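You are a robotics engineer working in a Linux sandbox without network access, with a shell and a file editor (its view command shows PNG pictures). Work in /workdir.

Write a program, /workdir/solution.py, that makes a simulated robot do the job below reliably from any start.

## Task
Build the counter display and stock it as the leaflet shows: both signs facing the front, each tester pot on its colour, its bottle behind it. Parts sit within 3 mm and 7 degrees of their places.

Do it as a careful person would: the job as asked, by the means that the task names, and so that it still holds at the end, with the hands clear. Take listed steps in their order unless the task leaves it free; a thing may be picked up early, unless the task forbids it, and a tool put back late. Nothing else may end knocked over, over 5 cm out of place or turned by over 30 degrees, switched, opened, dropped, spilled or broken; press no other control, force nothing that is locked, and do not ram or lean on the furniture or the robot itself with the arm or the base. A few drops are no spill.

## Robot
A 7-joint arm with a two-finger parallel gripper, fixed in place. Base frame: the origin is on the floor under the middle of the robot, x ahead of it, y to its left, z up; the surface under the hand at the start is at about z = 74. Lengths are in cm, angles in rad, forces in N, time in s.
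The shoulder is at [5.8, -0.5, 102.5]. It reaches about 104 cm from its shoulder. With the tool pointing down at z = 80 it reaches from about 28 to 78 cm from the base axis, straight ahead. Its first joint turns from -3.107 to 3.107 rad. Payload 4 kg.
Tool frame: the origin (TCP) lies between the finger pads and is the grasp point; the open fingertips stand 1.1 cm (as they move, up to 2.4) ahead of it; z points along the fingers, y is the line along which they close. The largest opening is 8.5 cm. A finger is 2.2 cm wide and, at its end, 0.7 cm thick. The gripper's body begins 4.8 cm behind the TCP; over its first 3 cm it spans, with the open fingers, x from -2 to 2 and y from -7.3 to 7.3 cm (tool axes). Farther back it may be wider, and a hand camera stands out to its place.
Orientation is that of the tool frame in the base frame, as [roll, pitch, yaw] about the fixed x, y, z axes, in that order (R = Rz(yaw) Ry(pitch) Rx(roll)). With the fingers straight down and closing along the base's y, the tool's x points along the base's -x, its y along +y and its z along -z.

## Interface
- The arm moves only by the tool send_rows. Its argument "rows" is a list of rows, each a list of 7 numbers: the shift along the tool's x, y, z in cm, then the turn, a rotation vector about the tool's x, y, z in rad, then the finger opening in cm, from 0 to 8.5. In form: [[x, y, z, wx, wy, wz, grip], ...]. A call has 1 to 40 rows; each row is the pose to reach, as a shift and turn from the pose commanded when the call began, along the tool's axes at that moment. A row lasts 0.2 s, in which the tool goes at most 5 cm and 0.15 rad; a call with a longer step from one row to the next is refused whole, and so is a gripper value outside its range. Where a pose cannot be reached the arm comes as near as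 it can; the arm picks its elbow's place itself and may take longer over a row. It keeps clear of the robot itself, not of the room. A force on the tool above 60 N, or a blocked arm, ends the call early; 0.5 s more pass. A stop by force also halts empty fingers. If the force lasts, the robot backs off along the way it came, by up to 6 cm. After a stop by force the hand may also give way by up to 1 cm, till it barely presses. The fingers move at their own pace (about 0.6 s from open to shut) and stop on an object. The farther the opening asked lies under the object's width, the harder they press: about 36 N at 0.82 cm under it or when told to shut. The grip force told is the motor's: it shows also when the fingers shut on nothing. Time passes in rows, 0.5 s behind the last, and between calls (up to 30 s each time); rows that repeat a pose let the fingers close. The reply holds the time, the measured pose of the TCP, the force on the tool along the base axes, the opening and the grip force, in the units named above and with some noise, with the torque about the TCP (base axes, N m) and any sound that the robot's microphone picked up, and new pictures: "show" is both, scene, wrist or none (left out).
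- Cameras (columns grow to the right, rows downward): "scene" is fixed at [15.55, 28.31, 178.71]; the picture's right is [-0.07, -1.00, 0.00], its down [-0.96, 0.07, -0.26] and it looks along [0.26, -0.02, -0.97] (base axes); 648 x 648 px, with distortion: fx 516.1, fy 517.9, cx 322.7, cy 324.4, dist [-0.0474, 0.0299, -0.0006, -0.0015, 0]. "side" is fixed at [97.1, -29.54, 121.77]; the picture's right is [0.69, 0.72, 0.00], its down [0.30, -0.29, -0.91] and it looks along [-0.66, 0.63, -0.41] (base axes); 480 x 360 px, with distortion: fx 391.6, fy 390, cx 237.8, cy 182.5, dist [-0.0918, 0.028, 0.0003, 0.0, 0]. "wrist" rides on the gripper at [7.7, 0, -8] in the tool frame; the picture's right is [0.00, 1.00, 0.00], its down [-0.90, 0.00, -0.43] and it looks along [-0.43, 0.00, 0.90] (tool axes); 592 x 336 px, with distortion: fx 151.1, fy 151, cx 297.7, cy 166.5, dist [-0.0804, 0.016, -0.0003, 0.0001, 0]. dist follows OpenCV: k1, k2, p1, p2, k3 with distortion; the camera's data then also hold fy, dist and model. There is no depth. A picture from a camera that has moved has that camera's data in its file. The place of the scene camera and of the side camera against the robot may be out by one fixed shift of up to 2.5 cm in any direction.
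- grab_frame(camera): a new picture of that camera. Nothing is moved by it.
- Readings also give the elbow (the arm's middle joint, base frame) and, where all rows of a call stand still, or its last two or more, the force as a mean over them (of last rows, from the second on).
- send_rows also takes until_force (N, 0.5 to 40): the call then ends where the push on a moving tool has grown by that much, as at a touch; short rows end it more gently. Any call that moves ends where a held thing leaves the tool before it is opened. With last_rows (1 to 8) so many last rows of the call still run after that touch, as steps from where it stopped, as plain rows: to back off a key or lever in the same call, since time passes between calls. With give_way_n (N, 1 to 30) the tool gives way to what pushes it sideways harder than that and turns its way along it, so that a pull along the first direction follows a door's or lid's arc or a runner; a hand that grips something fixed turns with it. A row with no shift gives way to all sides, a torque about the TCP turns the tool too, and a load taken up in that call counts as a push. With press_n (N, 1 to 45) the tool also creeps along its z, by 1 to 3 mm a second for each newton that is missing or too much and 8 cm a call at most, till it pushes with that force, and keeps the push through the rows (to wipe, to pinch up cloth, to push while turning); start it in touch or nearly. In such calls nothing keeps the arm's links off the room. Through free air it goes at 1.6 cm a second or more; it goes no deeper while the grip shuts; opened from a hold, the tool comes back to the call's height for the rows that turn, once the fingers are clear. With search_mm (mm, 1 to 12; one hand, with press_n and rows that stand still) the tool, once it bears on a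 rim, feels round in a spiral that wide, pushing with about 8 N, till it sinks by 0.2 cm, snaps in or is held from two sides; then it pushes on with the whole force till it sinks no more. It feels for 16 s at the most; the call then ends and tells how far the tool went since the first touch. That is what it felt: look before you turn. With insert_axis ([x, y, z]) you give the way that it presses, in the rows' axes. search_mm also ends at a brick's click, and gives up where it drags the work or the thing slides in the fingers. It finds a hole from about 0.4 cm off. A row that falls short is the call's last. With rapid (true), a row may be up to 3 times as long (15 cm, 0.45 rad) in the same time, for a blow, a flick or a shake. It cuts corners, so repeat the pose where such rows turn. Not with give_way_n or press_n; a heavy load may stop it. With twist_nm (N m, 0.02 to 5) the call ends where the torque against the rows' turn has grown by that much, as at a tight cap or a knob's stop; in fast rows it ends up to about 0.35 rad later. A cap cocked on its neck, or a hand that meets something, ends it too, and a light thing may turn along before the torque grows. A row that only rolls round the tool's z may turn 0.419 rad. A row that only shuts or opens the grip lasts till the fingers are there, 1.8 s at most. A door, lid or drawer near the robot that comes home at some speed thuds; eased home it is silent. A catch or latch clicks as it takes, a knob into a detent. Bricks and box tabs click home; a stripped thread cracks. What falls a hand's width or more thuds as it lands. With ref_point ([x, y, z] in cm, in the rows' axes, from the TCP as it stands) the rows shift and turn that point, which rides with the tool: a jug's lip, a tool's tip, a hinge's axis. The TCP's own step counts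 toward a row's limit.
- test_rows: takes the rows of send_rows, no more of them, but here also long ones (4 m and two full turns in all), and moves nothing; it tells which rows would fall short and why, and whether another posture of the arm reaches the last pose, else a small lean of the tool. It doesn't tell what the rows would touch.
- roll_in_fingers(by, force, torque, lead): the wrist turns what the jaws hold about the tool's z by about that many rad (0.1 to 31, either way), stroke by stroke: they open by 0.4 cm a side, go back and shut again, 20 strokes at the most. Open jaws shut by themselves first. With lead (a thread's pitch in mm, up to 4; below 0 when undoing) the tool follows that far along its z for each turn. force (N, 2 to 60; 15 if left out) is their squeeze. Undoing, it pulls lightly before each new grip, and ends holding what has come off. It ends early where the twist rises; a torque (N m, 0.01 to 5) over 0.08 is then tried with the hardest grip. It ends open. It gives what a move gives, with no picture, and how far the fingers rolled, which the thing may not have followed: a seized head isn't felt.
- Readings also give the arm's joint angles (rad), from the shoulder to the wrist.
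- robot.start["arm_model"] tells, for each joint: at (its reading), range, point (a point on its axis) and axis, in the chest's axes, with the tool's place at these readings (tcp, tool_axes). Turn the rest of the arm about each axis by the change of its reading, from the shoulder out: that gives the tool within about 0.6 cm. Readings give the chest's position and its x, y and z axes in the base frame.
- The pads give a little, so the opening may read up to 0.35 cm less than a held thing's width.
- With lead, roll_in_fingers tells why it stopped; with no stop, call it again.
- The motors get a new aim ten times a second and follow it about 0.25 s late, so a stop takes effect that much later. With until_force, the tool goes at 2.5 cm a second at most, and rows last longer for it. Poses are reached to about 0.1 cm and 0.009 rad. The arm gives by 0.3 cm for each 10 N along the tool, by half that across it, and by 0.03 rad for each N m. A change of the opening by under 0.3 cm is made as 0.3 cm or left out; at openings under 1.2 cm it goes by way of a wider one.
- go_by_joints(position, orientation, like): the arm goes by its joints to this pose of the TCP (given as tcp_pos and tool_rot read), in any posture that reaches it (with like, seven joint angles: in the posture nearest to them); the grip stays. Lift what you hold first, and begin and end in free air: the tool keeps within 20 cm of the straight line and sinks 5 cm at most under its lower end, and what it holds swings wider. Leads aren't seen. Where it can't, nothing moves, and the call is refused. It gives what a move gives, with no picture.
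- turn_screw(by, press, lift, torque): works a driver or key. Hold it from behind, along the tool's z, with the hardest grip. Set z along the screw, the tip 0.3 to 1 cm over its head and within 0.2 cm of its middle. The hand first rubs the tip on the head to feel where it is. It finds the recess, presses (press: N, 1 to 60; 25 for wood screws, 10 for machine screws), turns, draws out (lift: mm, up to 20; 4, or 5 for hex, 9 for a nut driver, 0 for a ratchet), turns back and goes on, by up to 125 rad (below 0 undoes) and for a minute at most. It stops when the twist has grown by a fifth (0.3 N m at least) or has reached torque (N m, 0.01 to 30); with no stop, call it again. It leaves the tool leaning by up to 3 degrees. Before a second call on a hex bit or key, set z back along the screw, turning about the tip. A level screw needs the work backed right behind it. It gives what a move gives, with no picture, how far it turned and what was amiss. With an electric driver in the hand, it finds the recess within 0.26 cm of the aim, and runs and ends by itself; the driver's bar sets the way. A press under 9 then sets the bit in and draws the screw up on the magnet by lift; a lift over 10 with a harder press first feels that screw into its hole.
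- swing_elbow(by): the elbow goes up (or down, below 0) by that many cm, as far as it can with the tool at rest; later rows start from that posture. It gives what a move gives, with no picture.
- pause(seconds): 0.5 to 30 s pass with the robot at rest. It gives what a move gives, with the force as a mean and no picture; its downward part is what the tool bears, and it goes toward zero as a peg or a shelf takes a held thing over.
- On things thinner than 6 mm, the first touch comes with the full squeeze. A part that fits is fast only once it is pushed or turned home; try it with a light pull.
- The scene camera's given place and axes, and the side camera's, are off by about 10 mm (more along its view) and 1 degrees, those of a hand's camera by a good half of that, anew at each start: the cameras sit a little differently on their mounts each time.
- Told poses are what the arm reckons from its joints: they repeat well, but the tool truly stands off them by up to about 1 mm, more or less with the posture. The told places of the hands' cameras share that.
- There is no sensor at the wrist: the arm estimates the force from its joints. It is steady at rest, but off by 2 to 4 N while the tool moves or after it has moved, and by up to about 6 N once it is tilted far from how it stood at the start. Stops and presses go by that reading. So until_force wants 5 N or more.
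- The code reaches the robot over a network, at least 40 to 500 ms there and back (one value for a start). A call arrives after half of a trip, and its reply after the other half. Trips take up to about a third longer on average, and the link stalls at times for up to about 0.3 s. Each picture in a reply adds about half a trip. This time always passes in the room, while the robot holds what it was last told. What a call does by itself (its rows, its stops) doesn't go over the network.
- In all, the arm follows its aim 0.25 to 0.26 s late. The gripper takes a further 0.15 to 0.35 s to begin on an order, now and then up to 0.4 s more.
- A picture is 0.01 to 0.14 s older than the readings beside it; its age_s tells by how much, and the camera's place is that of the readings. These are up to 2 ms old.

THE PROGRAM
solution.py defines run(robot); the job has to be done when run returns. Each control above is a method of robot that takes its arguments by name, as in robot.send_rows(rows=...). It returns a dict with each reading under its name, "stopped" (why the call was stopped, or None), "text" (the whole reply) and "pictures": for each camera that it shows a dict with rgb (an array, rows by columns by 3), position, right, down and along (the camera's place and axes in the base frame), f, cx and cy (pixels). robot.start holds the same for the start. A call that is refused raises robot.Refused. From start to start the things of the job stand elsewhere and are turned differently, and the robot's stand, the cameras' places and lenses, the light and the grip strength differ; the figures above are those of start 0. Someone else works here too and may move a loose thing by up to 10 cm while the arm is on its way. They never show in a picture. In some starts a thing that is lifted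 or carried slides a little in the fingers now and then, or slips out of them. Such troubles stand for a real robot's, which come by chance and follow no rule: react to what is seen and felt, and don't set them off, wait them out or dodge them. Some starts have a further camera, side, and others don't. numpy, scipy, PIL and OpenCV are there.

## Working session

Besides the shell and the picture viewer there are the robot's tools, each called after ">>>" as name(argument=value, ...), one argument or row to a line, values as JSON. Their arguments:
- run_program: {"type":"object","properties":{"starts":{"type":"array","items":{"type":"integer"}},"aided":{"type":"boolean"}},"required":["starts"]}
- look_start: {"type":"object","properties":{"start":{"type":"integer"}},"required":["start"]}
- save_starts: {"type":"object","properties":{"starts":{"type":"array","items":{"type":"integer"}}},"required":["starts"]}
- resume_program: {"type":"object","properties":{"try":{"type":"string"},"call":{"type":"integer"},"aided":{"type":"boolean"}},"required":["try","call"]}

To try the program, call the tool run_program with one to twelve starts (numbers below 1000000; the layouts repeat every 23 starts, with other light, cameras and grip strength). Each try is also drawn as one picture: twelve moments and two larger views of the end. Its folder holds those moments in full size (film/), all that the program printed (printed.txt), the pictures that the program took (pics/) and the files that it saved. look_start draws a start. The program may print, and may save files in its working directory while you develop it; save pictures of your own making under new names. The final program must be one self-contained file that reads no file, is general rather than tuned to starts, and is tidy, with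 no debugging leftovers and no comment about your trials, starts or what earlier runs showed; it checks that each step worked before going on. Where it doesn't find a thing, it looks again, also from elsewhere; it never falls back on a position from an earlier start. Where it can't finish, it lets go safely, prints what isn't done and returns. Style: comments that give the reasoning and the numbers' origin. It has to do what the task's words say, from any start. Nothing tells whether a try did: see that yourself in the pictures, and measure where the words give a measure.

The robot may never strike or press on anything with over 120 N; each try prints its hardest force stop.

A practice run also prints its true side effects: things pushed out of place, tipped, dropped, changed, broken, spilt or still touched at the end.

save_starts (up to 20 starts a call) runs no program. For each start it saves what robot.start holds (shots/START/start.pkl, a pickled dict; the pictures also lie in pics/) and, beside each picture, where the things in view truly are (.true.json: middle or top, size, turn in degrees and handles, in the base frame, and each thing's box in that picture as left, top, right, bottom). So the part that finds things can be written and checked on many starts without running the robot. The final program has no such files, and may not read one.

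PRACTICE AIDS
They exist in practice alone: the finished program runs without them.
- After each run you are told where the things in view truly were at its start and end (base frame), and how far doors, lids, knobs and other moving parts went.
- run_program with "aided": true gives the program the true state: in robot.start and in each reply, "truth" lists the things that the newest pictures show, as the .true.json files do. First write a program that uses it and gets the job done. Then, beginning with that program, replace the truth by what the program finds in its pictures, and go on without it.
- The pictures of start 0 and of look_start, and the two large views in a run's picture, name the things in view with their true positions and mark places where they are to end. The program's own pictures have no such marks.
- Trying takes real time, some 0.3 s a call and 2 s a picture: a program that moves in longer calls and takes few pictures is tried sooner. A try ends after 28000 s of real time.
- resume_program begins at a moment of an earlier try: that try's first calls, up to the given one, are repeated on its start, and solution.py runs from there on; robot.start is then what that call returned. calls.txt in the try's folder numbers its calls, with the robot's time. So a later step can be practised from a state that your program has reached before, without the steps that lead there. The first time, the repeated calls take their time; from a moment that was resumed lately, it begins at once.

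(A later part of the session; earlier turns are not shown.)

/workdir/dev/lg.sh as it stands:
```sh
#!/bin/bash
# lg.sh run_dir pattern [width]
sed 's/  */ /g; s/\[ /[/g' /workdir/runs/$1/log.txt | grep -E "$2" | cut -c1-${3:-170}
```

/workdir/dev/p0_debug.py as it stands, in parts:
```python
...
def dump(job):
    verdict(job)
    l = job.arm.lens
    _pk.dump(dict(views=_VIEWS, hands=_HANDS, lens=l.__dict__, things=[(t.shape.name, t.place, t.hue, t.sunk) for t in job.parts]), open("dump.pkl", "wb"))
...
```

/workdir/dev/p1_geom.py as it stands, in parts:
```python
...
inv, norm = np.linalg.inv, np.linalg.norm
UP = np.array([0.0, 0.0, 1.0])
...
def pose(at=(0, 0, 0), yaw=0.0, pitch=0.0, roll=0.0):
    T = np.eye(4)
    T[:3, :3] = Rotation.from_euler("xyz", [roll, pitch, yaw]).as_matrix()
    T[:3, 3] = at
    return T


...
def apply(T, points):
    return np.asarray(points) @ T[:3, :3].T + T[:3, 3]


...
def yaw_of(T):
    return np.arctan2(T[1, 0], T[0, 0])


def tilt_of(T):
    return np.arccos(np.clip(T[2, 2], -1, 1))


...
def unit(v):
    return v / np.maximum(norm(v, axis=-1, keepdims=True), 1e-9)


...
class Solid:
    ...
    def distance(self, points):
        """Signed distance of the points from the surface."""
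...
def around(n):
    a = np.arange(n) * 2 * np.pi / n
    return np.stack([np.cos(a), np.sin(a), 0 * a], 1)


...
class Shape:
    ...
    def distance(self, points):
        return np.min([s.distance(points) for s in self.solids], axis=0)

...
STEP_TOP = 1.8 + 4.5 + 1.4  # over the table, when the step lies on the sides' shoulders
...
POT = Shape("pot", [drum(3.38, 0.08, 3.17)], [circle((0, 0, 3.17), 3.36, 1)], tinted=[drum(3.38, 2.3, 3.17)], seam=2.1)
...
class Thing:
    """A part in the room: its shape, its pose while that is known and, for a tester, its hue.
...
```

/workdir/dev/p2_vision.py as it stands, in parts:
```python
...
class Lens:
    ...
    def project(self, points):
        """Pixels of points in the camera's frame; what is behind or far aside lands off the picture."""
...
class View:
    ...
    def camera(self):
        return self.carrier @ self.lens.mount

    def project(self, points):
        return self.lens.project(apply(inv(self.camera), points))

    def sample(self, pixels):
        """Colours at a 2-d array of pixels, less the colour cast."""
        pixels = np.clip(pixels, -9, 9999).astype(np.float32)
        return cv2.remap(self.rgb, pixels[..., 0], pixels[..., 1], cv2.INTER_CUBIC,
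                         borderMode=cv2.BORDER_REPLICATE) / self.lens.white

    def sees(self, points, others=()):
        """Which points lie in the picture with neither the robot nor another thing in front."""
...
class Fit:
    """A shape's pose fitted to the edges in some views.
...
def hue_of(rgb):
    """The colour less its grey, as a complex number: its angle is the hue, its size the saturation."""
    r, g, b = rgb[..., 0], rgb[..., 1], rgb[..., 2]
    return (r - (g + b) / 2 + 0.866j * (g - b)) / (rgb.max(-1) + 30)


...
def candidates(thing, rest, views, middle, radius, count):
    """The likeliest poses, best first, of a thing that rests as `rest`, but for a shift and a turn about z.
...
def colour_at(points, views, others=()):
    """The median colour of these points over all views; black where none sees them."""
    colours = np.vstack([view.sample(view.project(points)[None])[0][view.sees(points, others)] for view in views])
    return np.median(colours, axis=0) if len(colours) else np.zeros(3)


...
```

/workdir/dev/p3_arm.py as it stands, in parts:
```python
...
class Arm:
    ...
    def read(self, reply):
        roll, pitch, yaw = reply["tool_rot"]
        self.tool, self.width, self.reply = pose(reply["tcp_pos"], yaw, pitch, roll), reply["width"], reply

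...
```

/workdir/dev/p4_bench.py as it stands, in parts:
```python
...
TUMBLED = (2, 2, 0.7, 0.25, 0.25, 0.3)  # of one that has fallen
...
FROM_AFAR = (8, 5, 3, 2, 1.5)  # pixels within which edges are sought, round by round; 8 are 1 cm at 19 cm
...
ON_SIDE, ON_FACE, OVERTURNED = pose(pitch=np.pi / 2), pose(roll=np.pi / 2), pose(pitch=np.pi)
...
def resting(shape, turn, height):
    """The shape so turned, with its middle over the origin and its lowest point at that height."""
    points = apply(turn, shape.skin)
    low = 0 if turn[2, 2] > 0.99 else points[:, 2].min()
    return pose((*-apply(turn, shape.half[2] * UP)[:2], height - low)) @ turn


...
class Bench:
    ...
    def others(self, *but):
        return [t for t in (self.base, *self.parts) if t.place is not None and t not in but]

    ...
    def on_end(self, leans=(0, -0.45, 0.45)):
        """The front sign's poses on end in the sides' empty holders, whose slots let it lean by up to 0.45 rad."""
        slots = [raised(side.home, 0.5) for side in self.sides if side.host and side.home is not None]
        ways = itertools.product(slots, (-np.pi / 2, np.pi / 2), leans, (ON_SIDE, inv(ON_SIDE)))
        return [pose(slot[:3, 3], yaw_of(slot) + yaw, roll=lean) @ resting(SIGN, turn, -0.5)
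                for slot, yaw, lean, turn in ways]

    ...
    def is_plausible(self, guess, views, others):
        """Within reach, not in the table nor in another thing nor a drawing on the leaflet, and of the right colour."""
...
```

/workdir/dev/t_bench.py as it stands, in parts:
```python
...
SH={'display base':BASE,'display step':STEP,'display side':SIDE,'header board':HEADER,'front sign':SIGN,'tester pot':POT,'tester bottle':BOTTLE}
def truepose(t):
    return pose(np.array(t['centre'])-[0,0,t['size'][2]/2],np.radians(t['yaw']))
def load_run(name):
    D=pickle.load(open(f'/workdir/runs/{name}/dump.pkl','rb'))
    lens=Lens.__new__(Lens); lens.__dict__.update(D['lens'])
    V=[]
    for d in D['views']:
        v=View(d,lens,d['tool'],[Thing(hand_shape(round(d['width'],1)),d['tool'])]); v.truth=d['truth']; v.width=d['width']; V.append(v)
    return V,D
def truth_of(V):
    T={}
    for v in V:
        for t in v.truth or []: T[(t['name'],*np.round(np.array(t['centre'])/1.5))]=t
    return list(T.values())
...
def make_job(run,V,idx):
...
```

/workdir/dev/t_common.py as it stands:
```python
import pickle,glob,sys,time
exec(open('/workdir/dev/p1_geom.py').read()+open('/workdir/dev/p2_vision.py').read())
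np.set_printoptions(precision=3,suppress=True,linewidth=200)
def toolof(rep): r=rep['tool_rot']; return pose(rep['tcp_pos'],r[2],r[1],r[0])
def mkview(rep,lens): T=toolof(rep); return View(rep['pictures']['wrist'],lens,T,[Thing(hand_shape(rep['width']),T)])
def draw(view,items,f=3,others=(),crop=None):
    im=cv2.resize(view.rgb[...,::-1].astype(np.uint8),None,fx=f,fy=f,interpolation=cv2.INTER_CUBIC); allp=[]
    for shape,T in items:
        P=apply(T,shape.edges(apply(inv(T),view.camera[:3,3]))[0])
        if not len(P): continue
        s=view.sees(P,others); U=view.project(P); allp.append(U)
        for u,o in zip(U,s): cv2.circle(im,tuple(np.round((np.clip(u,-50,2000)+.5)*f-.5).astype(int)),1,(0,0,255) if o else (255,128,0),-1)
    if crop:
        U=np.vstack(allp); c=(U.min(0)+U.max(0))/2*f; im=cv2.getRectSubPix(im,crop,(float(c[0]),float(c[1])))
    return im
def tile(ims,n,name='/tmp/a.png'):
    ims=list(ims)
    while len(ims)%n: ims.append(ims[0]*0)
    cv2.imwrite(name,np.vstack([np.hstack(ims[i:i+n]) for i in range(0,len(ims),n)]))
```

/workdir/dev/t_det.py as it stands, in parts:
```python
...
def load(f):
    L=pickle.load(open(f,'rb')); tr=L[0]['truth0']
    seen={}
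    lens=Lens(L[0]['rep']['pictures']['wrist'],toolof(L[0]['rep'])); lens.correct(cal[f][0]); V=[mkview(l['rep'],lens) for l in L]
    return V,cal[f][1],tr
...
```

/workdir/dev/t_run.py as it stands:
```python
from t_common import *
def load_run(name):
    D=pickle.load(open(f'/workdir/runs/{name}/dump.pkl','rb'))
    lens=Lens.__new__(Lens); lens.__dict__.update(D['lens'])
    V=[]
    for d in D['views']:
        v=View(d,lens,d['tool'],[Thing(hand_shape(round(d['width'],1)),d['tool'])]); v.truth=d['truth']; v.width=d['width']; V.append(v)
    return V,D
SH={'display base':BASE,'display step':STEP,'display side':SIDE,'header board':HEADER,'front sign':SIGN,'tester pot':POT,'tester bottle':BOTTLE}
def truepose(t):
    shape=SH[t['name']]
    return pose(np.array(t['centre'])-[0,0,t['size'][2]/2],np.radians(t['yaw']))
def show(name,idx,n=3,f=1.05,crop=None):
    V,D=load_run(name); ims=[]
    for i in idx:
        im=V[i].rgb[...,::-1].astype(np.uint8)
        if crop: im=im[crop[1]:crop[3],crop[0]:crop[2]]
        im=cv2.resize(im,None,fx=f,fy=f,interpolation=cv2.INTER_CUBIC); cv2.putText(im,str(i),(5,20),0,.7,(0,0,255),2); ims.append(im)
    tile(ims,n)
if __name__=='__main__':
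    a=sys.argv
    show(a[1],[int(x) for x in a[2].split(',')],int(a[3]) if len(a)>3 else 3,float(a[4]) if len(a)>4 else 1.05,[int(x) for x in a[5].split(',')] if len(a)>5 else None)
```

```bash
cd /workdir/dev; for s in 3 4 5; do echo "--- $s"; ./lg.sh 025_start$s '=====|FORCED|TROUBLE|STAGE|SWUNG|DRAG|ROUND|spot front|FELT|SEARCHED' 125 | sed -n '/===== front/,$p' | sed 's/front sign//' | head -48; done
```

```text
--- 3
===== 
FORCED DROP  13 25 [52.56 29.38 94.33]
TROUBLE  forced drop [52.56 29.41 94.2 ] truth-off [0.15 -0.58 15.45] tilt 0
spot  [(1.4, 0.92, 2, 272), (1.07, 0.83, 2, 270)] truth-off [-0.01 -0.04 -0.07] tilt 0
STAGE  0.747 takes 17 w 0.4 bite 0.798 lean [0. 0.076] -0.001 tilt 4.326 0.0
spot  [(1.47, 0.91, 2, 248), (1.34, 0.82, 0, 397), (1.1, 0.79, 0, 280)] truth-off [0.03 0.09 0.08] tilt 0
ROUND 0 None truth-off [0.01 -0.04 -0.02] tilt 0
===== again
STAGE  1.157 takes 32 w 0.4 bite 0.798 lean [-0. -0.066] -0.0 tilt 3.768 0.0
FORCED DROP  20 24 [52.64 29.46 83.04]
TROUBLE  forced drop [52.64 29.45 83.04] truth-off [0.14 0.03 5.19] tilt 0
spot  [(1.1, 0.91, 3, 258), (1.06, 0.87, 9, 239)] truth-off [0.03 -0. -0.04] tilt 0
ROUND 1 None truth-off [0.03 -0. -0.04] tilt 0
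===== again
STAGE  1.379 takes 34 w 0.4 bite 0.797 lean [0. -0.086] 0.001 tilt 4.938 0.0
FORCED DROP  1 26 [39.7 50.12 88.11]
TROUBLE  forced drop [39.66 50.09 88.06] truth-off [0.36 -0.6 10.71] tilt 0
spot  [(1.55, 0.92, 2, 241), (1.41, 0.86, 0, 387), (1.19, 0.81, 0, 245)] truth-off [0.03 -0.03 0. ] tilt 0
FELT 0.518 -0.11
ROUND 2 None truth-off [0.05 -0.03 -0.02] tilt 0
--- 4
===== 
FORCED DROP  6 23 [36.02 48.12 89.4 ]
TROUBLE  forced drop [36.04 48.12 89.38] truth-off [5.08 -5.97 12.83] tilt 105
spot  [(1.42, 0.97, 105, 368), (1.35, 0.96, 105, 368), (1.1, 0.73, 29, 252)] truth-off [0.01 -0. 0. ] tilt 105
DRAG [-1.75 3.031 0. ] 0.365
spot  [(1.36, 0.92, 76, 354), (1.31, 0.93, 76, 354)] truth-off [-0.02 0.03 0.03] tilt 80
STAGE  4.988 takes 14 w 2.9 bite 0.794 lean [-0.407 -0.267] 0.81 tilt 75.98 90.0
TROUBLE  stopped in row 6: the held thing left the tool; the commanded pose is [27.34 54.02 79.61] truth-off [-0.67
spot  [(1.37, 0.92, 77, 345), (1.25, 0.92, 77, 345)] truth-off [0.02 0.01 0.04] tilt 80
STAGE  4.718 takes 22 w 2.9 bite 0.7 lean [-0.409 -0.244] 0.827 tilt 77.212 90.0
TROUBLE  its print is not to be seen [7.28 49.98 89.09] truth-off [1.34 -12.04 12.16] tilt 90
spot  [(1.18, 0.86, 98, 293), (1.17, 0.91, 98, 295)] truth-off [0.06 -0.12 0.25] tilt 90
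spot  [(1.26, 0.91, 95, 379), (1.18, 0.9, 94, 379)] truth-off [-0.05 0.03 0.1 ] tilt 90
STAGE  1.07 takes 18 w 2.9 bite 1.175 lean [-0.419 0.089] 0.89 tilt 94.638 90.0
TROUBLE  its print is not to be seen [12.43 55.13 88.96] truth-off [-2.25 2.88 12.43] tilt 90
spot  [(1.1, 0.8, 84, 598), (1.08, 0.81, 89, 624), (1.06, 0.88, 89, 389)] truth-off [-0.01 -0. 0. ] tilt 90
STAGE  2.459 takes 30 w 2.9 bite 1.19 lean [-0.795 0.142] 0.657 tilt 84.33 90.0
STAGE  1.151 takes 24 w 0.4 bite 0.799 lean [0. -0.039] -0.869 tilt 89.885 40.107
SWUNG -0.7 [0.157 0.043 0.718] [2.2, 0.1, 14.0] 0.4
spot  [(1.57, 0.94, 1, 252), (1.42, 0.93, 1, 431), (1.23, 0.85, 1, 288)] truth-off [-0.08 0.07 0.03] tilt 0
FELT 0.417 -0.06
ROUND 0 None truth-off [0.02 0.1 0.02] tilt 0
===== again
STAGE  1.966 takes 32 w 0.4 bite 0.798 lean [-0. -0.071] -0.001 tilt 4.054 0.0
FORCED DROP  17 30 [41.85 42.04 91.55]
TROUBLE  forced drop [41.86 41.99 91.48] truth-off [5.47 -3.41 11.63] tilt 90
spot  [] NONE
spot  [(1.16, 0.77, 19, 181), (1.06, 0.62, 10, 212), (1.02, 0.66, 19, 209)] truth-off [-19.26 20.65 4.57] tilt 90
spot  [] NONE
spot  [(1.21, 0.7, 14, 250), (1.02, 0.66, 21, 310)] truth-off [0.9 0.33 -1.09] tilt 90
DRAG [3.031 1.75 0. ] 0.412
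spot  [(1.26, 0.94, 96, 324), (1.26, 0.84, 85, 588)] truth-off [-0.06 0.09 0.18] tilt 90
STAGE  3.18 takes 30 w 2.9 bite 0.29 lean [0.795 -0.144] -0.768 tilt 95.78 90.0
TROUBLE  the fingers met something [41.82 51.18 76.88] truth-off [-1.21 2.25 1.69] tilt 90
spot  [(1.26, 0.94, 92, 345), (1.22, 0.8, 84, 581)] truth-off [-0.05 0.07 0.21] tilt 90
STAGE  5.841 takes 2 w 2.9 bite 0.356 lean [0.55 0.045] -0.723 tilt 92.183 90.0
FELT 0 0.792
SEARCHED -0.502 [-0.223 -0.979]
TROUBLE  it did not go in [10.91 55.85 81.43] truth-off [1.3 -3.32 4.4 ] tilt 90
spot  [(1.27, 0.82, 85, 588), (1.23, 0.95, 95, 324), (1.22, 0.95, 95, 324)] truth-off [-0.03 0.06 0.05] tilt 90
STAGE  1.634 takes 28 w 2.9 bite 0.492 lean [-0.797 0.117] 0.764 tilt 85.327 90.0
FELT 0.651 0.779
SEARCHED 0.431 [-0.431 -0.021]
TROUBLE  it did not go in [12.16 54.24 84.96] truth-off [0.52 -0.53 2.35] tilt 90
TROUBLE  its print is not to be seen [2.75 54. 89.73] truth-off [-16.89 -3.51 13.89] tilt 90
spot  [(1.39, 0.89, 100, 353), (1.09, 0.89, 100, 353)] truth-off [-0.02 0.07 0.23] tilt 90
spot  [(1.39, 0.88, 97, 343), (1.06, 0.88, 97, 343), (1.02, 0.81, 68, 157)] truth-off [0.05 0.06 0.06] tilt 90
STAGE  2.75 takes 44 w 2.9 bite 0.536 lean [0.792 0.176] -0.779 tilt 97.059 90.0
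--- 5
===== 
FORCED DROP  3 22 [41.98 52.84 84.19]
TROUBLE  forced drop [42.05 52.82 84.21] truth-off [4.28 -4.08 8.16] tilt 90
spot  [(1.47, 0.93, 83, 342), (1.01, 0.79, 115, 219)] truth-off [0.1 0.01 0.08] tilt 90
STAGE  3.181 takes 9 w 2.9 bite 0.521 lean [-0.417 -0.129] 1.003 tilt 83.256 90.0
TROUBLE  the fingers missed it [37.38 56.65 77.32] truth-off [-0.51 0.37 1.4 ] tilt 90
spot  [(1.38, 0.91, 98, 316)] truth-off [0.05 0. 0.1 ] tilt 90
STAGE  3.394 takes 3 w 2.9 bite 0.519 lean [-0.416 0.145] 1.008 tilt 97.57 90.0
TROUBLE  the fingers missed it [37.15 53.83 77.4 ] truth-off [-0.72 -2.47 1.49] tilt 90
spot  [(1.39, 0.9, 98, 325)] truth-off [0.07 -0.02 0.04] tilt 90
DRAG [-1.75 -3.031 0. ] 0.669
spot  [(1.4, 0.89, 97, 325)] truth-off [0.09 0. 0.04] tilt 90
DRAG [-1.75 -3.031 0. ] 0.667
spot  [(1.38, 0.88, 98, 325)] truth-off [0.08 -0. 0.09] tilt 90
DRAG [-1.75 -3.031 0. ] 0.653
spot  [(1.39, 0.89, 98, 325)] truth-off [0.1 0.01 0.07] tilt 90
DRAG [-1.75 -3.031 0. ] 0.652
spot  [(1.42, 0.9, 98, 325)] truth-off [0.08 -0.01 0.07] tilt 90
DRAG [-1.75 -3.031 0. ] 0.659
spot  [(1.4, 0.89, 98, 325)] truth-off [0.11 0. -0. ] tilt 90
DRAG [-1.75 -3.031 0. ] 0.672
spot  [(1.41, 0.9, 99, 325)] truth-off [0.1 -0. 0.03] tilt 90
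DRAG [-1.75 -3.031 0. ] 0.657
spot  [(1.39, 0.88, 96, 325)] truth-off [0.07 -0. 0.08] tilt 90
TROUBLE  no grasp suits it [34.86 54.7 88.17] truth-off [-2.77 -2.19 12.17] tilt 90
spot  [(1.4, 0.9, 98, 325)] truth-off [0.08 -0.05 0.05] tilt 90
STAGE  3.386 takes 9 w 2.9 bite 0.418 lean [-0.416 0.148] 1.007 tilt 97.736 90.0
TROUBLE  the fingers met something [36.81 54.01 77.4 ] truth-off [-1.03 -2.29 1.49] tilt 90
spot  [(1.41, 0.9, 98, 325)] truth-off [0.1 -0.05 0.01] tilt 90
STAGE  4.153 takes 3 w 2.9 bite 0.418 lean [-0.416 0.152] 1.005 tilt 97.952 90.0
TROUBLE  the fingers met something [39.37 58.35 77.38] truth-off [1.52 2.03 1.46] tilt 90
spot  [(1.39, 0.89, 98, 325)] truth-off [0.07 -0.04 0.05] tilt 90
DRAG [-1.75 -3.031 0. ] 0.562
spot  [(1.41, 0.9, 99, 325)] truth-off [0.08 -0.03 0.05] tilt 90
DRAG [-1.75 -3.031 0. ] 0.557
spot  [(1.41, 0.9, 98, 325)] truth-off [0.08 -0.01 0.04] tilt 90
DRAG [-1.75 -3.031 0. ] 0.56
spot  [(1.41, 0.89, 98, 325)] truth-off [0.08 -0.01 0.02] tilt 90
DRAG [-1.75 -3.031 0. ] 0.565
spot  [(1.39, 0.89, 98, 325)] truth-off [0.09 -0.02 0.06] tilt 90
DRAG [-1.75 -3.031 0. ] 0.556
spot  [(1.45, 0.92, 99, 324)] truth-off [0.08 -0.01 -0. ] tilt 90
DRAG [-1.75 -3.031 0. ] 0.566
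spot  [(1.41, 0.9, 96, 325)] truth-off [0.06 -0.01 0.04] tilt 90
DRAG [-1.75 -3.031 0. ] 0.577
spot  [(1.4, 0.89, 98, 325)] truth-off [0.09 -0.02 0.03] tilt 90
TROUBLE  no grasp suits it [34.85 54.68 88.15] truth-off [-2.79 -2.21 12.15] tilt 90
spot  [(1.4, 0.89, 99, 325)] truth-off [0.08 -0.06 0.07] tilt 90
```

```bash
cd /workdir/dev; ./lg.sh 025_start5 '.' 190 | awk '/=====/{n++} n==7' | head -60
```

```text
===== pot
plan pot 1.569 lean 0.3 wind -2.291 0.623
 go 3.86 1 2.5 1
 [328s] rows 27 [66.11 24.96 86.78] F [2.4 1.1 -0.1] M [-0.14 0.36 0.16] w 4.69 ff 0.0 q [0.3 1. 0.1 0.9 -0.4 1.3 -1.4] 
 [332s] rows 14 [71.59 19.38 84.56] F [2.2 0.6 1.2] M [-0.21 0.34 0.29] w 4.69 ff 0.0 q [0.3 0.9 0.3 1.1 -0.6 1. -2. ] 
 view 42
fit pot sup 0.784 79 d [0.05 -0.007 -0.002 -0. 0. 0. ] truth-off [0.01 -0.06 -0.05] tilt 0
 [333s] rows 4 [71.45 19.35 81.06] F [0.4 2.8 0.4] M [-0.37 0.12 0.03] w 4.69 ff 0.0 q [0.3 1. 0.3 1.1 -0.6 0.9 -2. ] 
 [336s] rows 9 until_force=8 [71.57 19.41 78.25] F [1.6 1. 2.4] M [-0.23 0.33 0.32] w 4.69 ff 0.2 q [0.3 1. 0.3 1.1 -0.6 0.9 -1.9] 
 view 43
bite 1.089 1.162
fit pot sup 0.676 79 d [0. -0.054 -0.008 0. -0. -0. ] truth-off [-0.03 -0.03 -0.06] tilt 0
fit pot sup 0.727 159 d [-0.008 0.04 -0.003 -0. 0. 0. ] truth-off [0. -0.04 -0.06] tilt 0
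 [338s] rows 6 [71.59 19.4 78.27] F [1.2 1.4 1.1] M [-0.23 0.08 0.23] w 3.41 ff 39.0 q [0.3 1. 0.3 1.1 -0.6 0.9 -1.9] 
closed 3.41 39.0
 [340s] rows 6 [71.53 19.37 80.82] F [1.8 1.7 -2. ] M [-0.21 0.2 0.2 ] w 3.41 ff 39.3 q [0.3 1. 0.3 1.1 -0.6 0.9 -2. ] 
 go 5.0 1 2.5 1
 [346s] rows 28 [55.81 35.23 85.67] F [1.5 2.4 -0.9] M [-0.28 0.18 0.13] w 2.4 ff 0.1 q [0.5 1.1 -0.1 0.6 -0.1 1.7 -0.5] stopped in row 23: the held thing left the tool; the commanded pose i
TROUBLE pot stopped in row 23: the held thing left the tool; the commanded pose is [55.81 35.23 85.67] truth-off [3.45 -4.1 7.55] tilt 0
 [348s] rows 10 [55.85 35.2 93.67] F [0.8 1.7 -3.3] M [-0.29 0.29 0.06] w 2.4 ff 0.0 q [0.5 1.1 -0.1 0.5 -0.1 1.9 -0.5] 
 go 0.0 0 2.5 1
 [353s] rows 21 [55.45 34. 89.92] F [1.4 2. 0.4] M [-0.27 0.13 0.2 ] w 0.0 ff 35.7 q [0.6 0.7 0.2 1.3 -0.4 1.1 -1.7] 
 view 44
 go 0.0 0 0.0 0
 [357s] rows 17 [49.91 35.56 93.84] F [1.1 0.6 -1. ] M [-0.14 0.08 0.05] w 0.0 ff 35.5 q [0.8 0.6 0.1 1.4 0.2 1. -0.9] 
 view 45
 go 0.0 0 0.0 0
 [361s] rows 14 [55.66 35.34 88.14] F [-0.2 1.6 0.1] M [-0.16 -0.04 -0.01] w 0.0 ff 35.3 q [0.6 1.1 -0.2 0.6 0.2 1.7 0.1] 
 view 46
 go 0.0 0 0.0 0
 [366s] rows 21 [54.39 35.83 89.97] F [1.8 2.2 -0.6] M [-0.29 0.21 -0.04] w 0.0 ff 34.9 q [0.5 0.8 -0.5 1.3 0.6 1.2 1.6] 
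 view 47
stock 3 []
spot pot [] NONE
 go 7.5 1 0.0 0
 [376s] rows 30 [44.96 7.7 99.86] F [1.2 2.1 0.8] M [-0.27 0.07 0.01] w 0.0 ff 35.8 q [-0.1 -0. -0.2 2.2 -0.1 0.5 0.1] 
 view 48
 go 0.0 0 0.0 0
 [380s] rows 16 [53.54 20.17 99.92] F [1.4 0.8 0.5] M [-0.16 0.06 -0.13] w 0.0 ff 35.1 q [0.5 0.5 -0.1 1.3 0.3 1.3 -1.7] 
 view 49
 go 0.0 0 0.0 0
 [386s] rows 24 [20.01 36.9 100.18] F [4.4 0.8 0.4] M [-0.08 0.54 0.36] w 0.0 ff 35.5 q [0.7 -0. -0.5 2.2 -0.1 0.5 0.1] 
 view 50
 go 0.0 0 0.0 0
 [390s] rows 16 [33.53 43.53 99.92] F [0.9 -0.3 -0.6] M [0.12 0.25 0.14] w 0.0 ff 35.4 q [0.6 0.6 -0.6 1.3 0.1 1.3 1.4] 
 view 51
spot pot [] NONE
TROUBLE pot it is nowhere to be seen [33.53 43.53 99.92] truth-off [-15.13 1.02 21.77] tilt 0
 go 2.5 1 0.0 0
 [400s] rows 15 [54.43 35.85 89.95] F [-0.2 2. 0.7] M [-0.13 -0.07 -0.04] w 0.0 ff 35.3 q [0.6 0.8 -0.4 1.3 0.6 1.1 1.6] 
 view 52
 go 0.0 0 0.0 0
 [405s] rows 21 [55.66 35.42 88.24] F [2.1 1.5 0.3] M [-0.21 0.22 0.03] w 0.0 ff 34.9 q [0.6 1.1 -0.1 0.6 0.1 1.7 0.2] 
 view 53
 go 0.0 0 0.0 0
 [409s] rows 14 [49.89 35.49 93.85] F [2.1 1.6 -2.3] M [-0.11 0.27 -0.01] w 0.0 ff 34.6 q [0.9 0.6 0.2 1.5 0.1 0.9 -0.9] 
 view 54
 go 0.0 0 0.0 0
 [413s] rows 17 [55.47 34.03 89.91] F [-0.1 3.4 -0.1] M [-0.39 -0.01 0.15] w 0.0 ff 35.2 q [0.6 0.7 0.3 1.3 -0.5 1.1 -1.7] 
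 view 55
```

```bash
cd /workdir/dev; export OMP_NUM_THREADS=1; python3 t_run.py 025_start5 44,45,46,47,49,51 2 1.2
```

```text
(no output)
```

View /tmp/a.png

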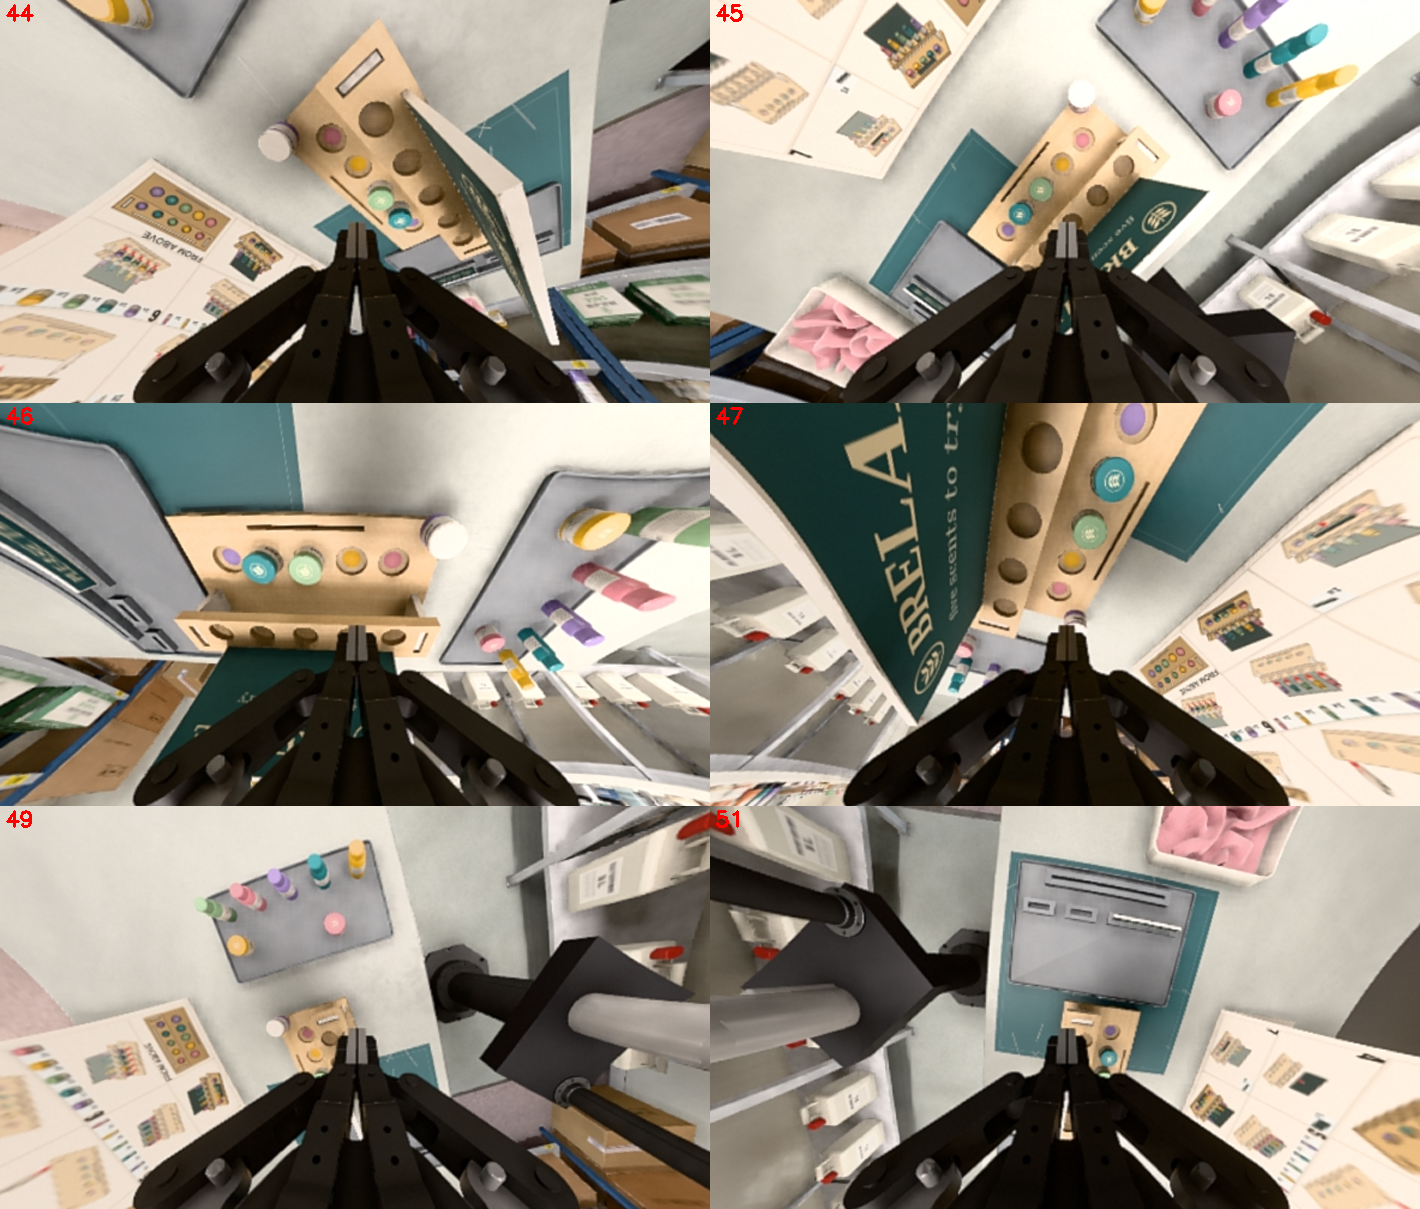

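```bash
cd /workdir/dev; cat > /tmp/t5.py <<'EOF'
from t_bench import *
run='025_start5'; V,D=load_run(run)
idx=(44,45,46,47); job=make_job(run,V,idx); views=[V[i] for i in idx]
for t,(n,p,h,s) in zip(job.parts,D['things']): t.place=p; t.hue=h; t.sunk=s
thing=job.pots[4]; thing.place=None; others=job.others(thing); print(np.degrees(thing.hue),[t for t in TRUTH if 'pot' in t['name'] and t['centre'][2]>77])
mid=np.array([55.8,35.2,76])
for level in (0.2,1.8):
  for sought in (Thing(POT),thing):
    c=candidates(sought,resting(POT,OVERTURNED,job.table+level),views,mid,14,6); print(level,[(apply(p,1.6*UP)[:2].round(1).tolist(),round(float(s),2)) for p,s in c])
place=pose((64.2,32.7,0))@resting(POT,OVERTURNED,job.table+1.8)
g=Thing(POT,place,thing.hue); fit=Fit(g,place,views,TUMBLED,FROM_AFAR,others,pose(g.middle,yaw_of(place))); g.place=fit.place
skin = np.vstack([solid.skin() for solid in POT.tinted]); h=hue_of(colour_at(apply(g.place, skin[skin[:, 2] > 0.7 * POT.height]), views,[*others, g]))
print(fit.support,fit.expected,g.middle,tilt_of(g.place),abs(h),np.degrees(np.angle(h)),job.is_plausible(g,views,others))
EOF
export OMP_NUM_THREADS=1; python3 - < /tmp/t5.py
```

```text
-92.82672254888992 [{'name': 'tester pot', 'centre': [64.2, 32.7, 77.4], 'size': [3.5, 3.5, 3.2], 'yaw': 140.0, 'tilt': 180, 'foot_top_z': [75.8, 79.0]}]
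0.2 [([64.4, 32.4], 0.17), ([51.4, 39.0], 0.17), ([50.6, 45.2], 0.17), ([49.4, 46.0], 0.16), ([53.4, 20.6], 0.14), ([53.4, 26.2], 0.13)]
0.2 [([46.0, 45.8], 0.08), ([44.0, 46.0], 0.07)]
1.8 [([64.2, 32.8], 0.32), ([52.2, 39.2], 0.21), ([43.0, 35.8], 0.16), ([57.8, 21.2], 0.13), ([48.8, 45.4], 0.12), ([70.0, 48.0], 0.11)]
1.8 [([46.4, 44.8], 0.05)]
0.8291644814102695 156 [64.199 32.722 77.363] 3.1293664464400295 0.1309026743973505 15.060722498562045 False
```

```bash
cd /workdir/dev; cat >> /tmp/t5.py <<'EOF'
for z in (2.4,2.6,2.8,3.0):
    P=apply(g.place,around(24)*1.69+z*UP); N=around(24)@g.place[:3,:3].T; out=[]
    for v in views:
        c=(unit(v.camera[:3,3]-P)*N).sum(1); m=(c>0.3)&v.sees(P,others)
        if m.any(): h=hue_of(np.median(v.sample(v.project(P)[None])[0][m],0)); out.append((int(m.sum()),round(float(c.max()),2),round(float(abs(h)),2),int(np.degrees(np.angle(h)))))
    print(z,out)
ims=[cv2.resize(cv2.getRectSubPix(v.rgb[...,::-1].astype(np.uint8),(60,60),tuple(map(float,v.project(g.middle)))),None,fx=5,fy=5,interpolation=cv2.INTER_CUBIC) for v in views]
cv2.imwrite('/tmp/a.png',np.hstack(ims))
EOF
export OMP_NUM_THREADS=1; python3 - < /tmp/t5.py | tail -4
```

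```text
2.4 [(6, 0.45, 0.17, -31), (5, 0.42, 0.11, -12), (8, 0.69, 0.16, -42)]
2.6 [(6, 0.45, 0.2, -24), (5, 0.42, 0.14, -12), (8, 0.68, 0.18, -41)]
2.8 [(5, 0.45, 0.23, -11), (5, 0.42, 0.18, 1), (8, 0.68, 0.18, -23)]
3.0 [(5, 0.44, 0.23, 7), (5, 0.41, 0.16, 5), (8, 0.67, 0.16, 6)]
```

View /tmp/a.png

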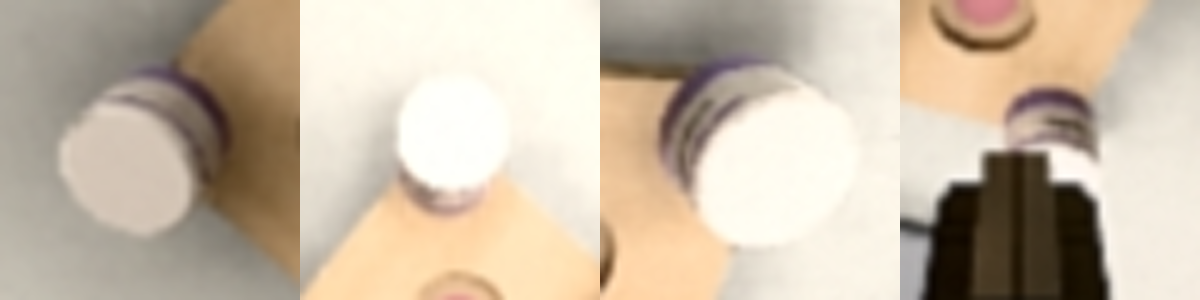

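```bash
cd /workdir/dev; cat > t_sets.py <<'EOF'
# collects all look_round view sets (4 views before a "stock" line) from the aided runs
import glob,re,pickle
from t_bench import *
out=[]
for f in sorted(glob.glob('/workdir/runs/0*/log.txt')):
    run=f.split('/')[3]
    if int(run[:3])<14 or not glob.glob(f'/workdir/runs/{run}/dump.pkl'): continue
    L=open(f).read().splitlines(); last=None; sets=[]
    for i,l in enumerate(L):
        m=re.match(r'\s+view (\d+)',l)
        if m: last=int(m[1])
        if l.startswith('stock'):
            nxt=[x for x in L[i+1:i+8] if x.startswith('spot')]
            sets.append((last,nxt[-1].split('[')[0][5:].strip() if nxt else '?'))
    if not sets: continue
    V,D=load_run(run)
    for last,name in sets:
        idx=list(range(last-3,last+1)); T=truth_of([V[i] for i in idx])
        fallen=[(t['name'],t['tilt'],t['centre']) for t in T if t['tilt']>20]
        out.append((run,idx,name,fallen))
pickle.dump(out,open('sets.pkl','wb'))
import collections
print(len(out),collections.Counter((n,round(t/45)*45) for o in out for n,t,c in o[3]))
for o in out:
    if any('pot' in n and t>150 for n,t,c in o[3]): print(o)
EOF
export OMP_NUM_THREADS=1; python3 t_sets.py | cut -c1-260
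```

```text
366 Counter({('display side', 180): 104, ('front sign', 90): 88, ('tester bottle', 90): 83, ('display side', 90): 69, ('tester pot', 90): 67, ('tester pot', 180): 42, ('tester bottle', 180): 29, ('tester pot', 45): 14})
('017_start27', [84, 85, 86, 87], 'pot', [('display side', 87, [10.0, 48.6, 75.8]), ('tester pot', 180, [44.3, 27.7, 77.4])])
('017_start27', [92, 93, 94, 95], 'pot', [('display side', 87, [10.0, 48.6, 75.8]), ('tester pot', 180, [44.3, 27.7, 77.4])])
('017_start27', [111, 112, 113, 114], 'front sign', [('display side', 87, [10.0, 48.6, 75.8]), ('tester pot', 180, [44.3, 27.7, 77.4])])
('018_start24', [158, 159, 160, 161], 'pot', [('display side', 180, [61.4, 41.2, 78.0]), ('tester pot', 160, [59.2, 29.2, 76.5])])
('025_start5', [44, 45, 46, 47], 'pot', [('tester pot', 180, [64.2, 32.7, 77.4])])
('025_start5', [52, 53, 54, 55], 'pot', [('tester pot', 180, [64.2, 32.7, 77.4])])
('025_start5', [63, 64, 65, 66], 'front sign', [('front sign', 90, [37.8, 56.9, 74.6]), ('tester pot', 180, [64.2, 32.7, 77.4])])
('025_start5', [69, 70, 71, 72], 'front sign', [('front sign', 90, [38.3, 56.7, 74.6]), ('tester pot', 180, [64.2, 32.7, 77.4])])
('025_start5', [75, 76, 77, 78], 'front sign', [('front sign', 90, [38.0, 56.9, 74.6]), ('tester pot', 180, [64.2, 32.7, 77.4])])
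('025_start5', [79, 80, 81, 82], 'front sign', [('front sign', 90, [38.0, 56.9, 74.6]), ('tester pot', 180, [64.2, 32.7, 77.4])])
('025_start5', [83, 84, 85, 86], 'front sign', [('front sign', 90, [38.0, 56.9, 74.6]), ('tester pot', 180, [64.2, 32.7, 77.4])])
('025_start5', [87, 88, 89, 90], 'front sign', [('front sign', 90, [38.0, 56.9, 74.6]), ('tester pot', 180, [64.2, 32.7, 77.4])])
('025_start5', [91, 92, 93, 94], 'front sign', [('front sign', 90, [38.0, 56.9, 74.6]), ('tester pot', 180, [64.2, 32.7, 77.4])])
('025_start5', [95, 96, 97, 98], 'front sign', [('front sign', 90, [38.0, 56.9, 74.6]), ('tester pot', 180, [64.2, 32.7, 77.4])])
('025_start5', [99, 100, 101, 102], 'front sign', [('front sign', 90, [38.0, 56.9, 74.6]), ('tester pot', 180, [64.2, 32.7, 77.4])])
('025_start5', [103, 104, 105, 106], 'front sign', [('front sign', 90, [38.0, 56.9, 74.6]), ('tester pot', 180, [64.2, 32.7, 77.4])])
('025_start5', [107, 108, 109, 110], 'front sign', [('front sign', 90, [38.0, 56.9, 74.6]), ('tester pot', 180, [64.2, 32.7, 77.4])])
('025_start5', [113, 114, 115, 116], 'front sign', [('front sign', 90, [38.0, 56.9, 74.6]), ('tester pot', 180, [64.2, 32.7, 77.4])])
('025_start5', [119, 120, 121, 122], 'front sign', [('front sign', 90, [38.0, 56.9, 74.6]), ('tester pot', 180, [64.2, 32.7, 77.4])])
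('025_start5', [123, 124, 125, 126], 'front sign', [('front sign', 90, [38.0, 56.9, 74.6]), ('tester pot', 180, [64.2, 32.7, 77.4])])
('025_start5', [127, 128, 129, 130], 'front sign', [('front sign', 90, [38.0, 56.9, 74.6]), ('tester pot', 180, [64.2, 32.7, 77.4])])
('025_start5', [131, 132, 133, 134], 'front sign', [('front sign', 90, [38.0, 56.9, 74.6]), ('tester pot', 180, [64.2, 32.7, 77.4])])
('025_start5', [135, 136, 137, 138], 'front sign', [('front sign', 90, [38.0, 56.9, 74.6]), ('tester pot', 180, [64.2, 32.7, 77.4])])
('025_start5', [139, 140, 141, 142], 'front sign', [('front sign', 90, [38.0, 56.9, 74.6]), ('tester pot', 180, [64.2, 32.7, 77.4])])
('025_start5', [143, 144, 145, 146], 'front sign', [('front sign', 90, [38.0, 56.9, 74.6]), ('tester pot', 180, [64.2, 32.7, 77.4])])
('025_start5', [147, 148, 149, 150], 'front sign', [('front sign', 90, [38.0, 56.9, 74.6]), ('tester pot', 180, [64.2, 32.7, 77.4])])
('025_start5', [151, 152, 153, 154], 'front sign', [('front sign', 90, [38.0, 56.9, 74.6]), ('tester pot', 180, [64.2, 32.7, 77.4])])
('025_start5', [157, 158, 159, 160], 'front sign', [('front sign', 90, [37.8, 57.0, 74.6]), ('tester pot', 180, [64.2, 32.7, 77.4])])
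('025_start5', [163, 164, 165, 166], 'front sign', [('front sign', 90, [37.8, 57.0, 74.6]), ('tester pot', 180, [64.2, 32.7, 77.4])])
('025_start5', [167, 168, 169, 170], 'front sign', [('front sign', 90, [37.8, 57.0, 74.6]), ('tester pot', 180, [64.2, 32.7, 77.4])])
('025_start5', [171, 172, 173, 174], 'front sign', [('front sign', 90, [37.8, 57.0, 74.6]), ('tester pot', 180, [64.2, 32.7, 77.4])])
('025_start5', [175, 176, 177, 178], 'front sign', [('front sign', 90, [37.7, 57.0, 74.6]), ('tester pot', 180, [64.2, 32.7, 77.4])])
('025_start5', [179, 180, 181, 182], 'front sign', [('front sign', 90, [37.7, 57.0, 74.6]), ('tester pot', 180, [64.2, 32.7, 77.4])])
('025_start5', [183, 184, 185, 186], 'front sign', [('front sign', 90, [37.7, 57.0, 74.6]), ('tester pot', 180, [64.2, 32.7, 77.4])])
('025_start5', [187, 188, 189, 190], 'front sign', [('front sign', 90, [37.7, 57.0, 74.6]), ('tester pot', 180, [64.2, 32.7, 77.4])])
('025_start5', [191, 192, 193, 194], 'front sign', [('front sign', 90, [37.7, 57.0, 74.6]), ('tester pot', 180, [64.2, 32.7, 77.4])])
('025_start5', [195, 196, 197, 198], 'front sign', [('front sign', 90, [37.7, 57.0, 74.6]), ('tester pot', 180, [64.2, 32.7, 77.4])])
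('025_start5', [201, 202, 203, 204], 'front sign', [('front sign', 90, [37.7, 57.0, 74.6]), ('tester pot', 180, [64.2, 32.7, 77.4])])
('025_start5', [210, 211, 212, 213], 'pot', [('front sign', 90, [37.7, 57.0, 74.6]), ('tester pot', 180, [64.2, 32.7, 77.4])])
('025_start5', [218, 219, 220, 221], 'pot', [('front sign', 90, [37.7, 57.0, 74.6]), ('tester pot', 180, [64.2, 32.7, 77.4])])
('025_start5', [229, 230, 231, 232], 'pot', [('front sign', 90, [37.7, 57.0, 74.6]), ('tester pot', 180, [64.2, 32.7, 77.4])])
('025_start5', [237, 238, 239, 240], 'pot', [('front sign', 90, [37.7, 57.0, 74.6]), ('tester pot', 180, [64.2, 32.7, 77.4])])
```

```bash
cd /workdir/dev; cat > t_over.py <<'EOF'
# overturned-pot hypotheses without any colour test: true against false
from t_bench import *
S=pickle.load(open('sets.pkl','rb')); half=int(sys.argv[1]); cur=None; T=[];F=[]
S=[s for k,s in enumerate(S) if (s[2]=='pot' or k%5==0)][half::2]
for run,idx,name,fallen in S:
    if run!=cur: V,D=load_run(run); cur=run
    views=[V[i] for i in idx]; tr=truth_of(views); mid=apply(views[1].camera,21*unit(np.array([0,-.2,1])))
    others=[Thing(SH[t['name']],truepose(t)) for t in tr if t['name'] in SH and t['tilt']<10]
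    for level in (0.2,1.8,STEP_TOP):
        for place,score in candidates(Thing(POT),resting(POT,OVERTURNED,73.95+level),views,mid,14,3):
            g=Thing(POT,place); fit=Fit(g,place,views,TUMBLED,FROM_AFAR,others,pose(g.middle,yaw_of(place))); g.place=fit.place
            core = apply(g.place, np.linspace(0.4, 0.9, 4)[:, None] * 3.17 * UP)
            if not all(t.distance(core).min() > 0.15 for t in others) or apply(g.place,POT.skin)[:,2].min()<73.45: continue
            t=min(tr,key=lambda t:norm(g.middle-t['centre'])); d=norm(g.middle-t['centre'])
            w=abs(hue_of(colour_at(apply(g.place,around(8)+0.08*UP),views,others)))
            rec=(round(float(fit.support),2),round(float(score),2),round(float(w),2),fit.expected,run,idx[0],t['name'][-6:],t['tilt'],round(float(d),1))
            (T if d<0.5 and 'pot' in t['name'] and t['tilt']>150 else F).append(rec)
print('true',sorted(T)[:6]); print('false',len(F),*sorted(F,reverse=True)[:8],sep='\n')
EOF
export OMP_NUM_THREADS=1; (python3 t_over.py 0 > /tmp/s1.txt 2>&1 & python3 t_over.py 1 > /tmp/s2.txt 2>&1; wait); cat /tmp/s1.txt /tmp/s2.txt | cut -c1-420
```

```text
Traceback (most recent call last):
  File "/workdir/dev/t_over.py", line 14, in <module>
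    t=min(tr,key=lambda t:norm(g.middle-t['centre'])); d=norm(g.middle-t['centre'])
ValueError: min() iterable argument is empty
```

```bash
cd /workdir/dev; cat /tmp/s1.txt; echo ---; cat /tmp/s2.txt; sed -i 's/    others=\[Thing(SH/    if not tr: continue\n    others=[Thing(SH/' t_over.py; export OMP_NUM_THREADS=1; python3 t_over.py 0 2>&1 | cut -c1-420;  python3 t_over.py 1 2>&1 | cut -c1-420
```

```text
---
Traceback (most recent call last):
  File "/workdir/dev/t_over.py", line 14, in <module>
    t=min(tr,key=lambda t:norm(g.middle-t['centre'])); d=norm(g.middle-t['centre'])
ValueError: min() iterable argument is empty
true [(0.74, 0.33, 0.03, 204, '018_start24', 158, 'er pot', 160, 0.3), (0.78, 0.68, 0.04, 158, '017_start27', 84, 'er pot', 180, 0.1), (0.81, 0.24, 0.04, 158, '017_start27', 84, 'er pot', 180, 0.1), (0.82, 0.18, 0.03, 158, '025_start5', 210, 'er pot', 180, 0.1), (0.82, 0.32, 0.03, 157, '025_start5', 210, 'er pot', 180, 0.0), (0.83, 0.45, 0.03, 198, '018_start24', 158, 'er pot', 160, 0.1)]
false
515
(0.68, 0.38, 0.09, 228, '017_start23', 171, 'er pot', 89, 0.2)
(0.68, 0.23, 0.06, 221, '018_start27', 108, 'bottle', 90, 0.2)
(0.63, 0.19, 0.07, 230, '017_start23', 171, 'er pot', 89, 0.1)
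(0.6, 0.17, 0.18, 224, '018_start24', 123, 'er pot', 74, 0.6)
(0.57, 0.19, 0.06, 195, '018_start27', 108, 'er pot', 89, 8.2)
(0.56, 0.19, 0.21, 224, '024_start2', 106, 'y side', 0, 35.4)
(0.56, 0.19, 0.08, 122, '025_start4', 261, 't sign', 90, 20.1)
(0.54, 0.13, 0.14, 157, '018_start27', 108, 'bottle', 90, 11.9)
true [(0.77, 0.18, 0.02, 149, '025_start5', 237, 'er pot', 180, 0.0), (0.82, 0.17, 0.02, 156, '025_start5', 44, 'er pot', 180, 0.1), (0.82, 0.18, 0.01, 157, '025_start5', 218, 'er pot', 180, 0.1), (0.82, 0.36, 0.01, 157, '025_start5', 218, 'er pot', 180, 0.1), (0.83, 0.25, 0.03, 158, '017_start27', 92, 'er pot', 180, 0.1), (0.83, 0.31, 0.02, 156, '025_start5', 44, 'er pot', 180, 0.0)]
false
525
(0.69, 0.25, 0.21, 225, '018_start27', 104, 'er pot', 89, 0.2)
(0.63, 0.15, 0.08, 226, '017_start23', 175, 'er pot', 89, 0.0)
(0.58, 0.15, 0.2, 188, '019_start26', 198, 'er pot', 55, 0.7)
(0.56, 0.37, 0.08, 225, '017_start23', 175, 'er pot', 89, 0.0)
(0.56, 0.22, 0.05, 231, '017_start27', 66, 'er pot', 0, 22.9)
(0.56, 0.13, 0.15, 193, '024_start0', 50, 't sign', 90, 3.8)
(0.54, 0.28, 0.23, 109, '019_start28', 218, 't sign', 0, 12.1)
(0.54, 0.12, 0.06, 227, '018_start24', 167, 'er pot', 89, 0.3)
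```

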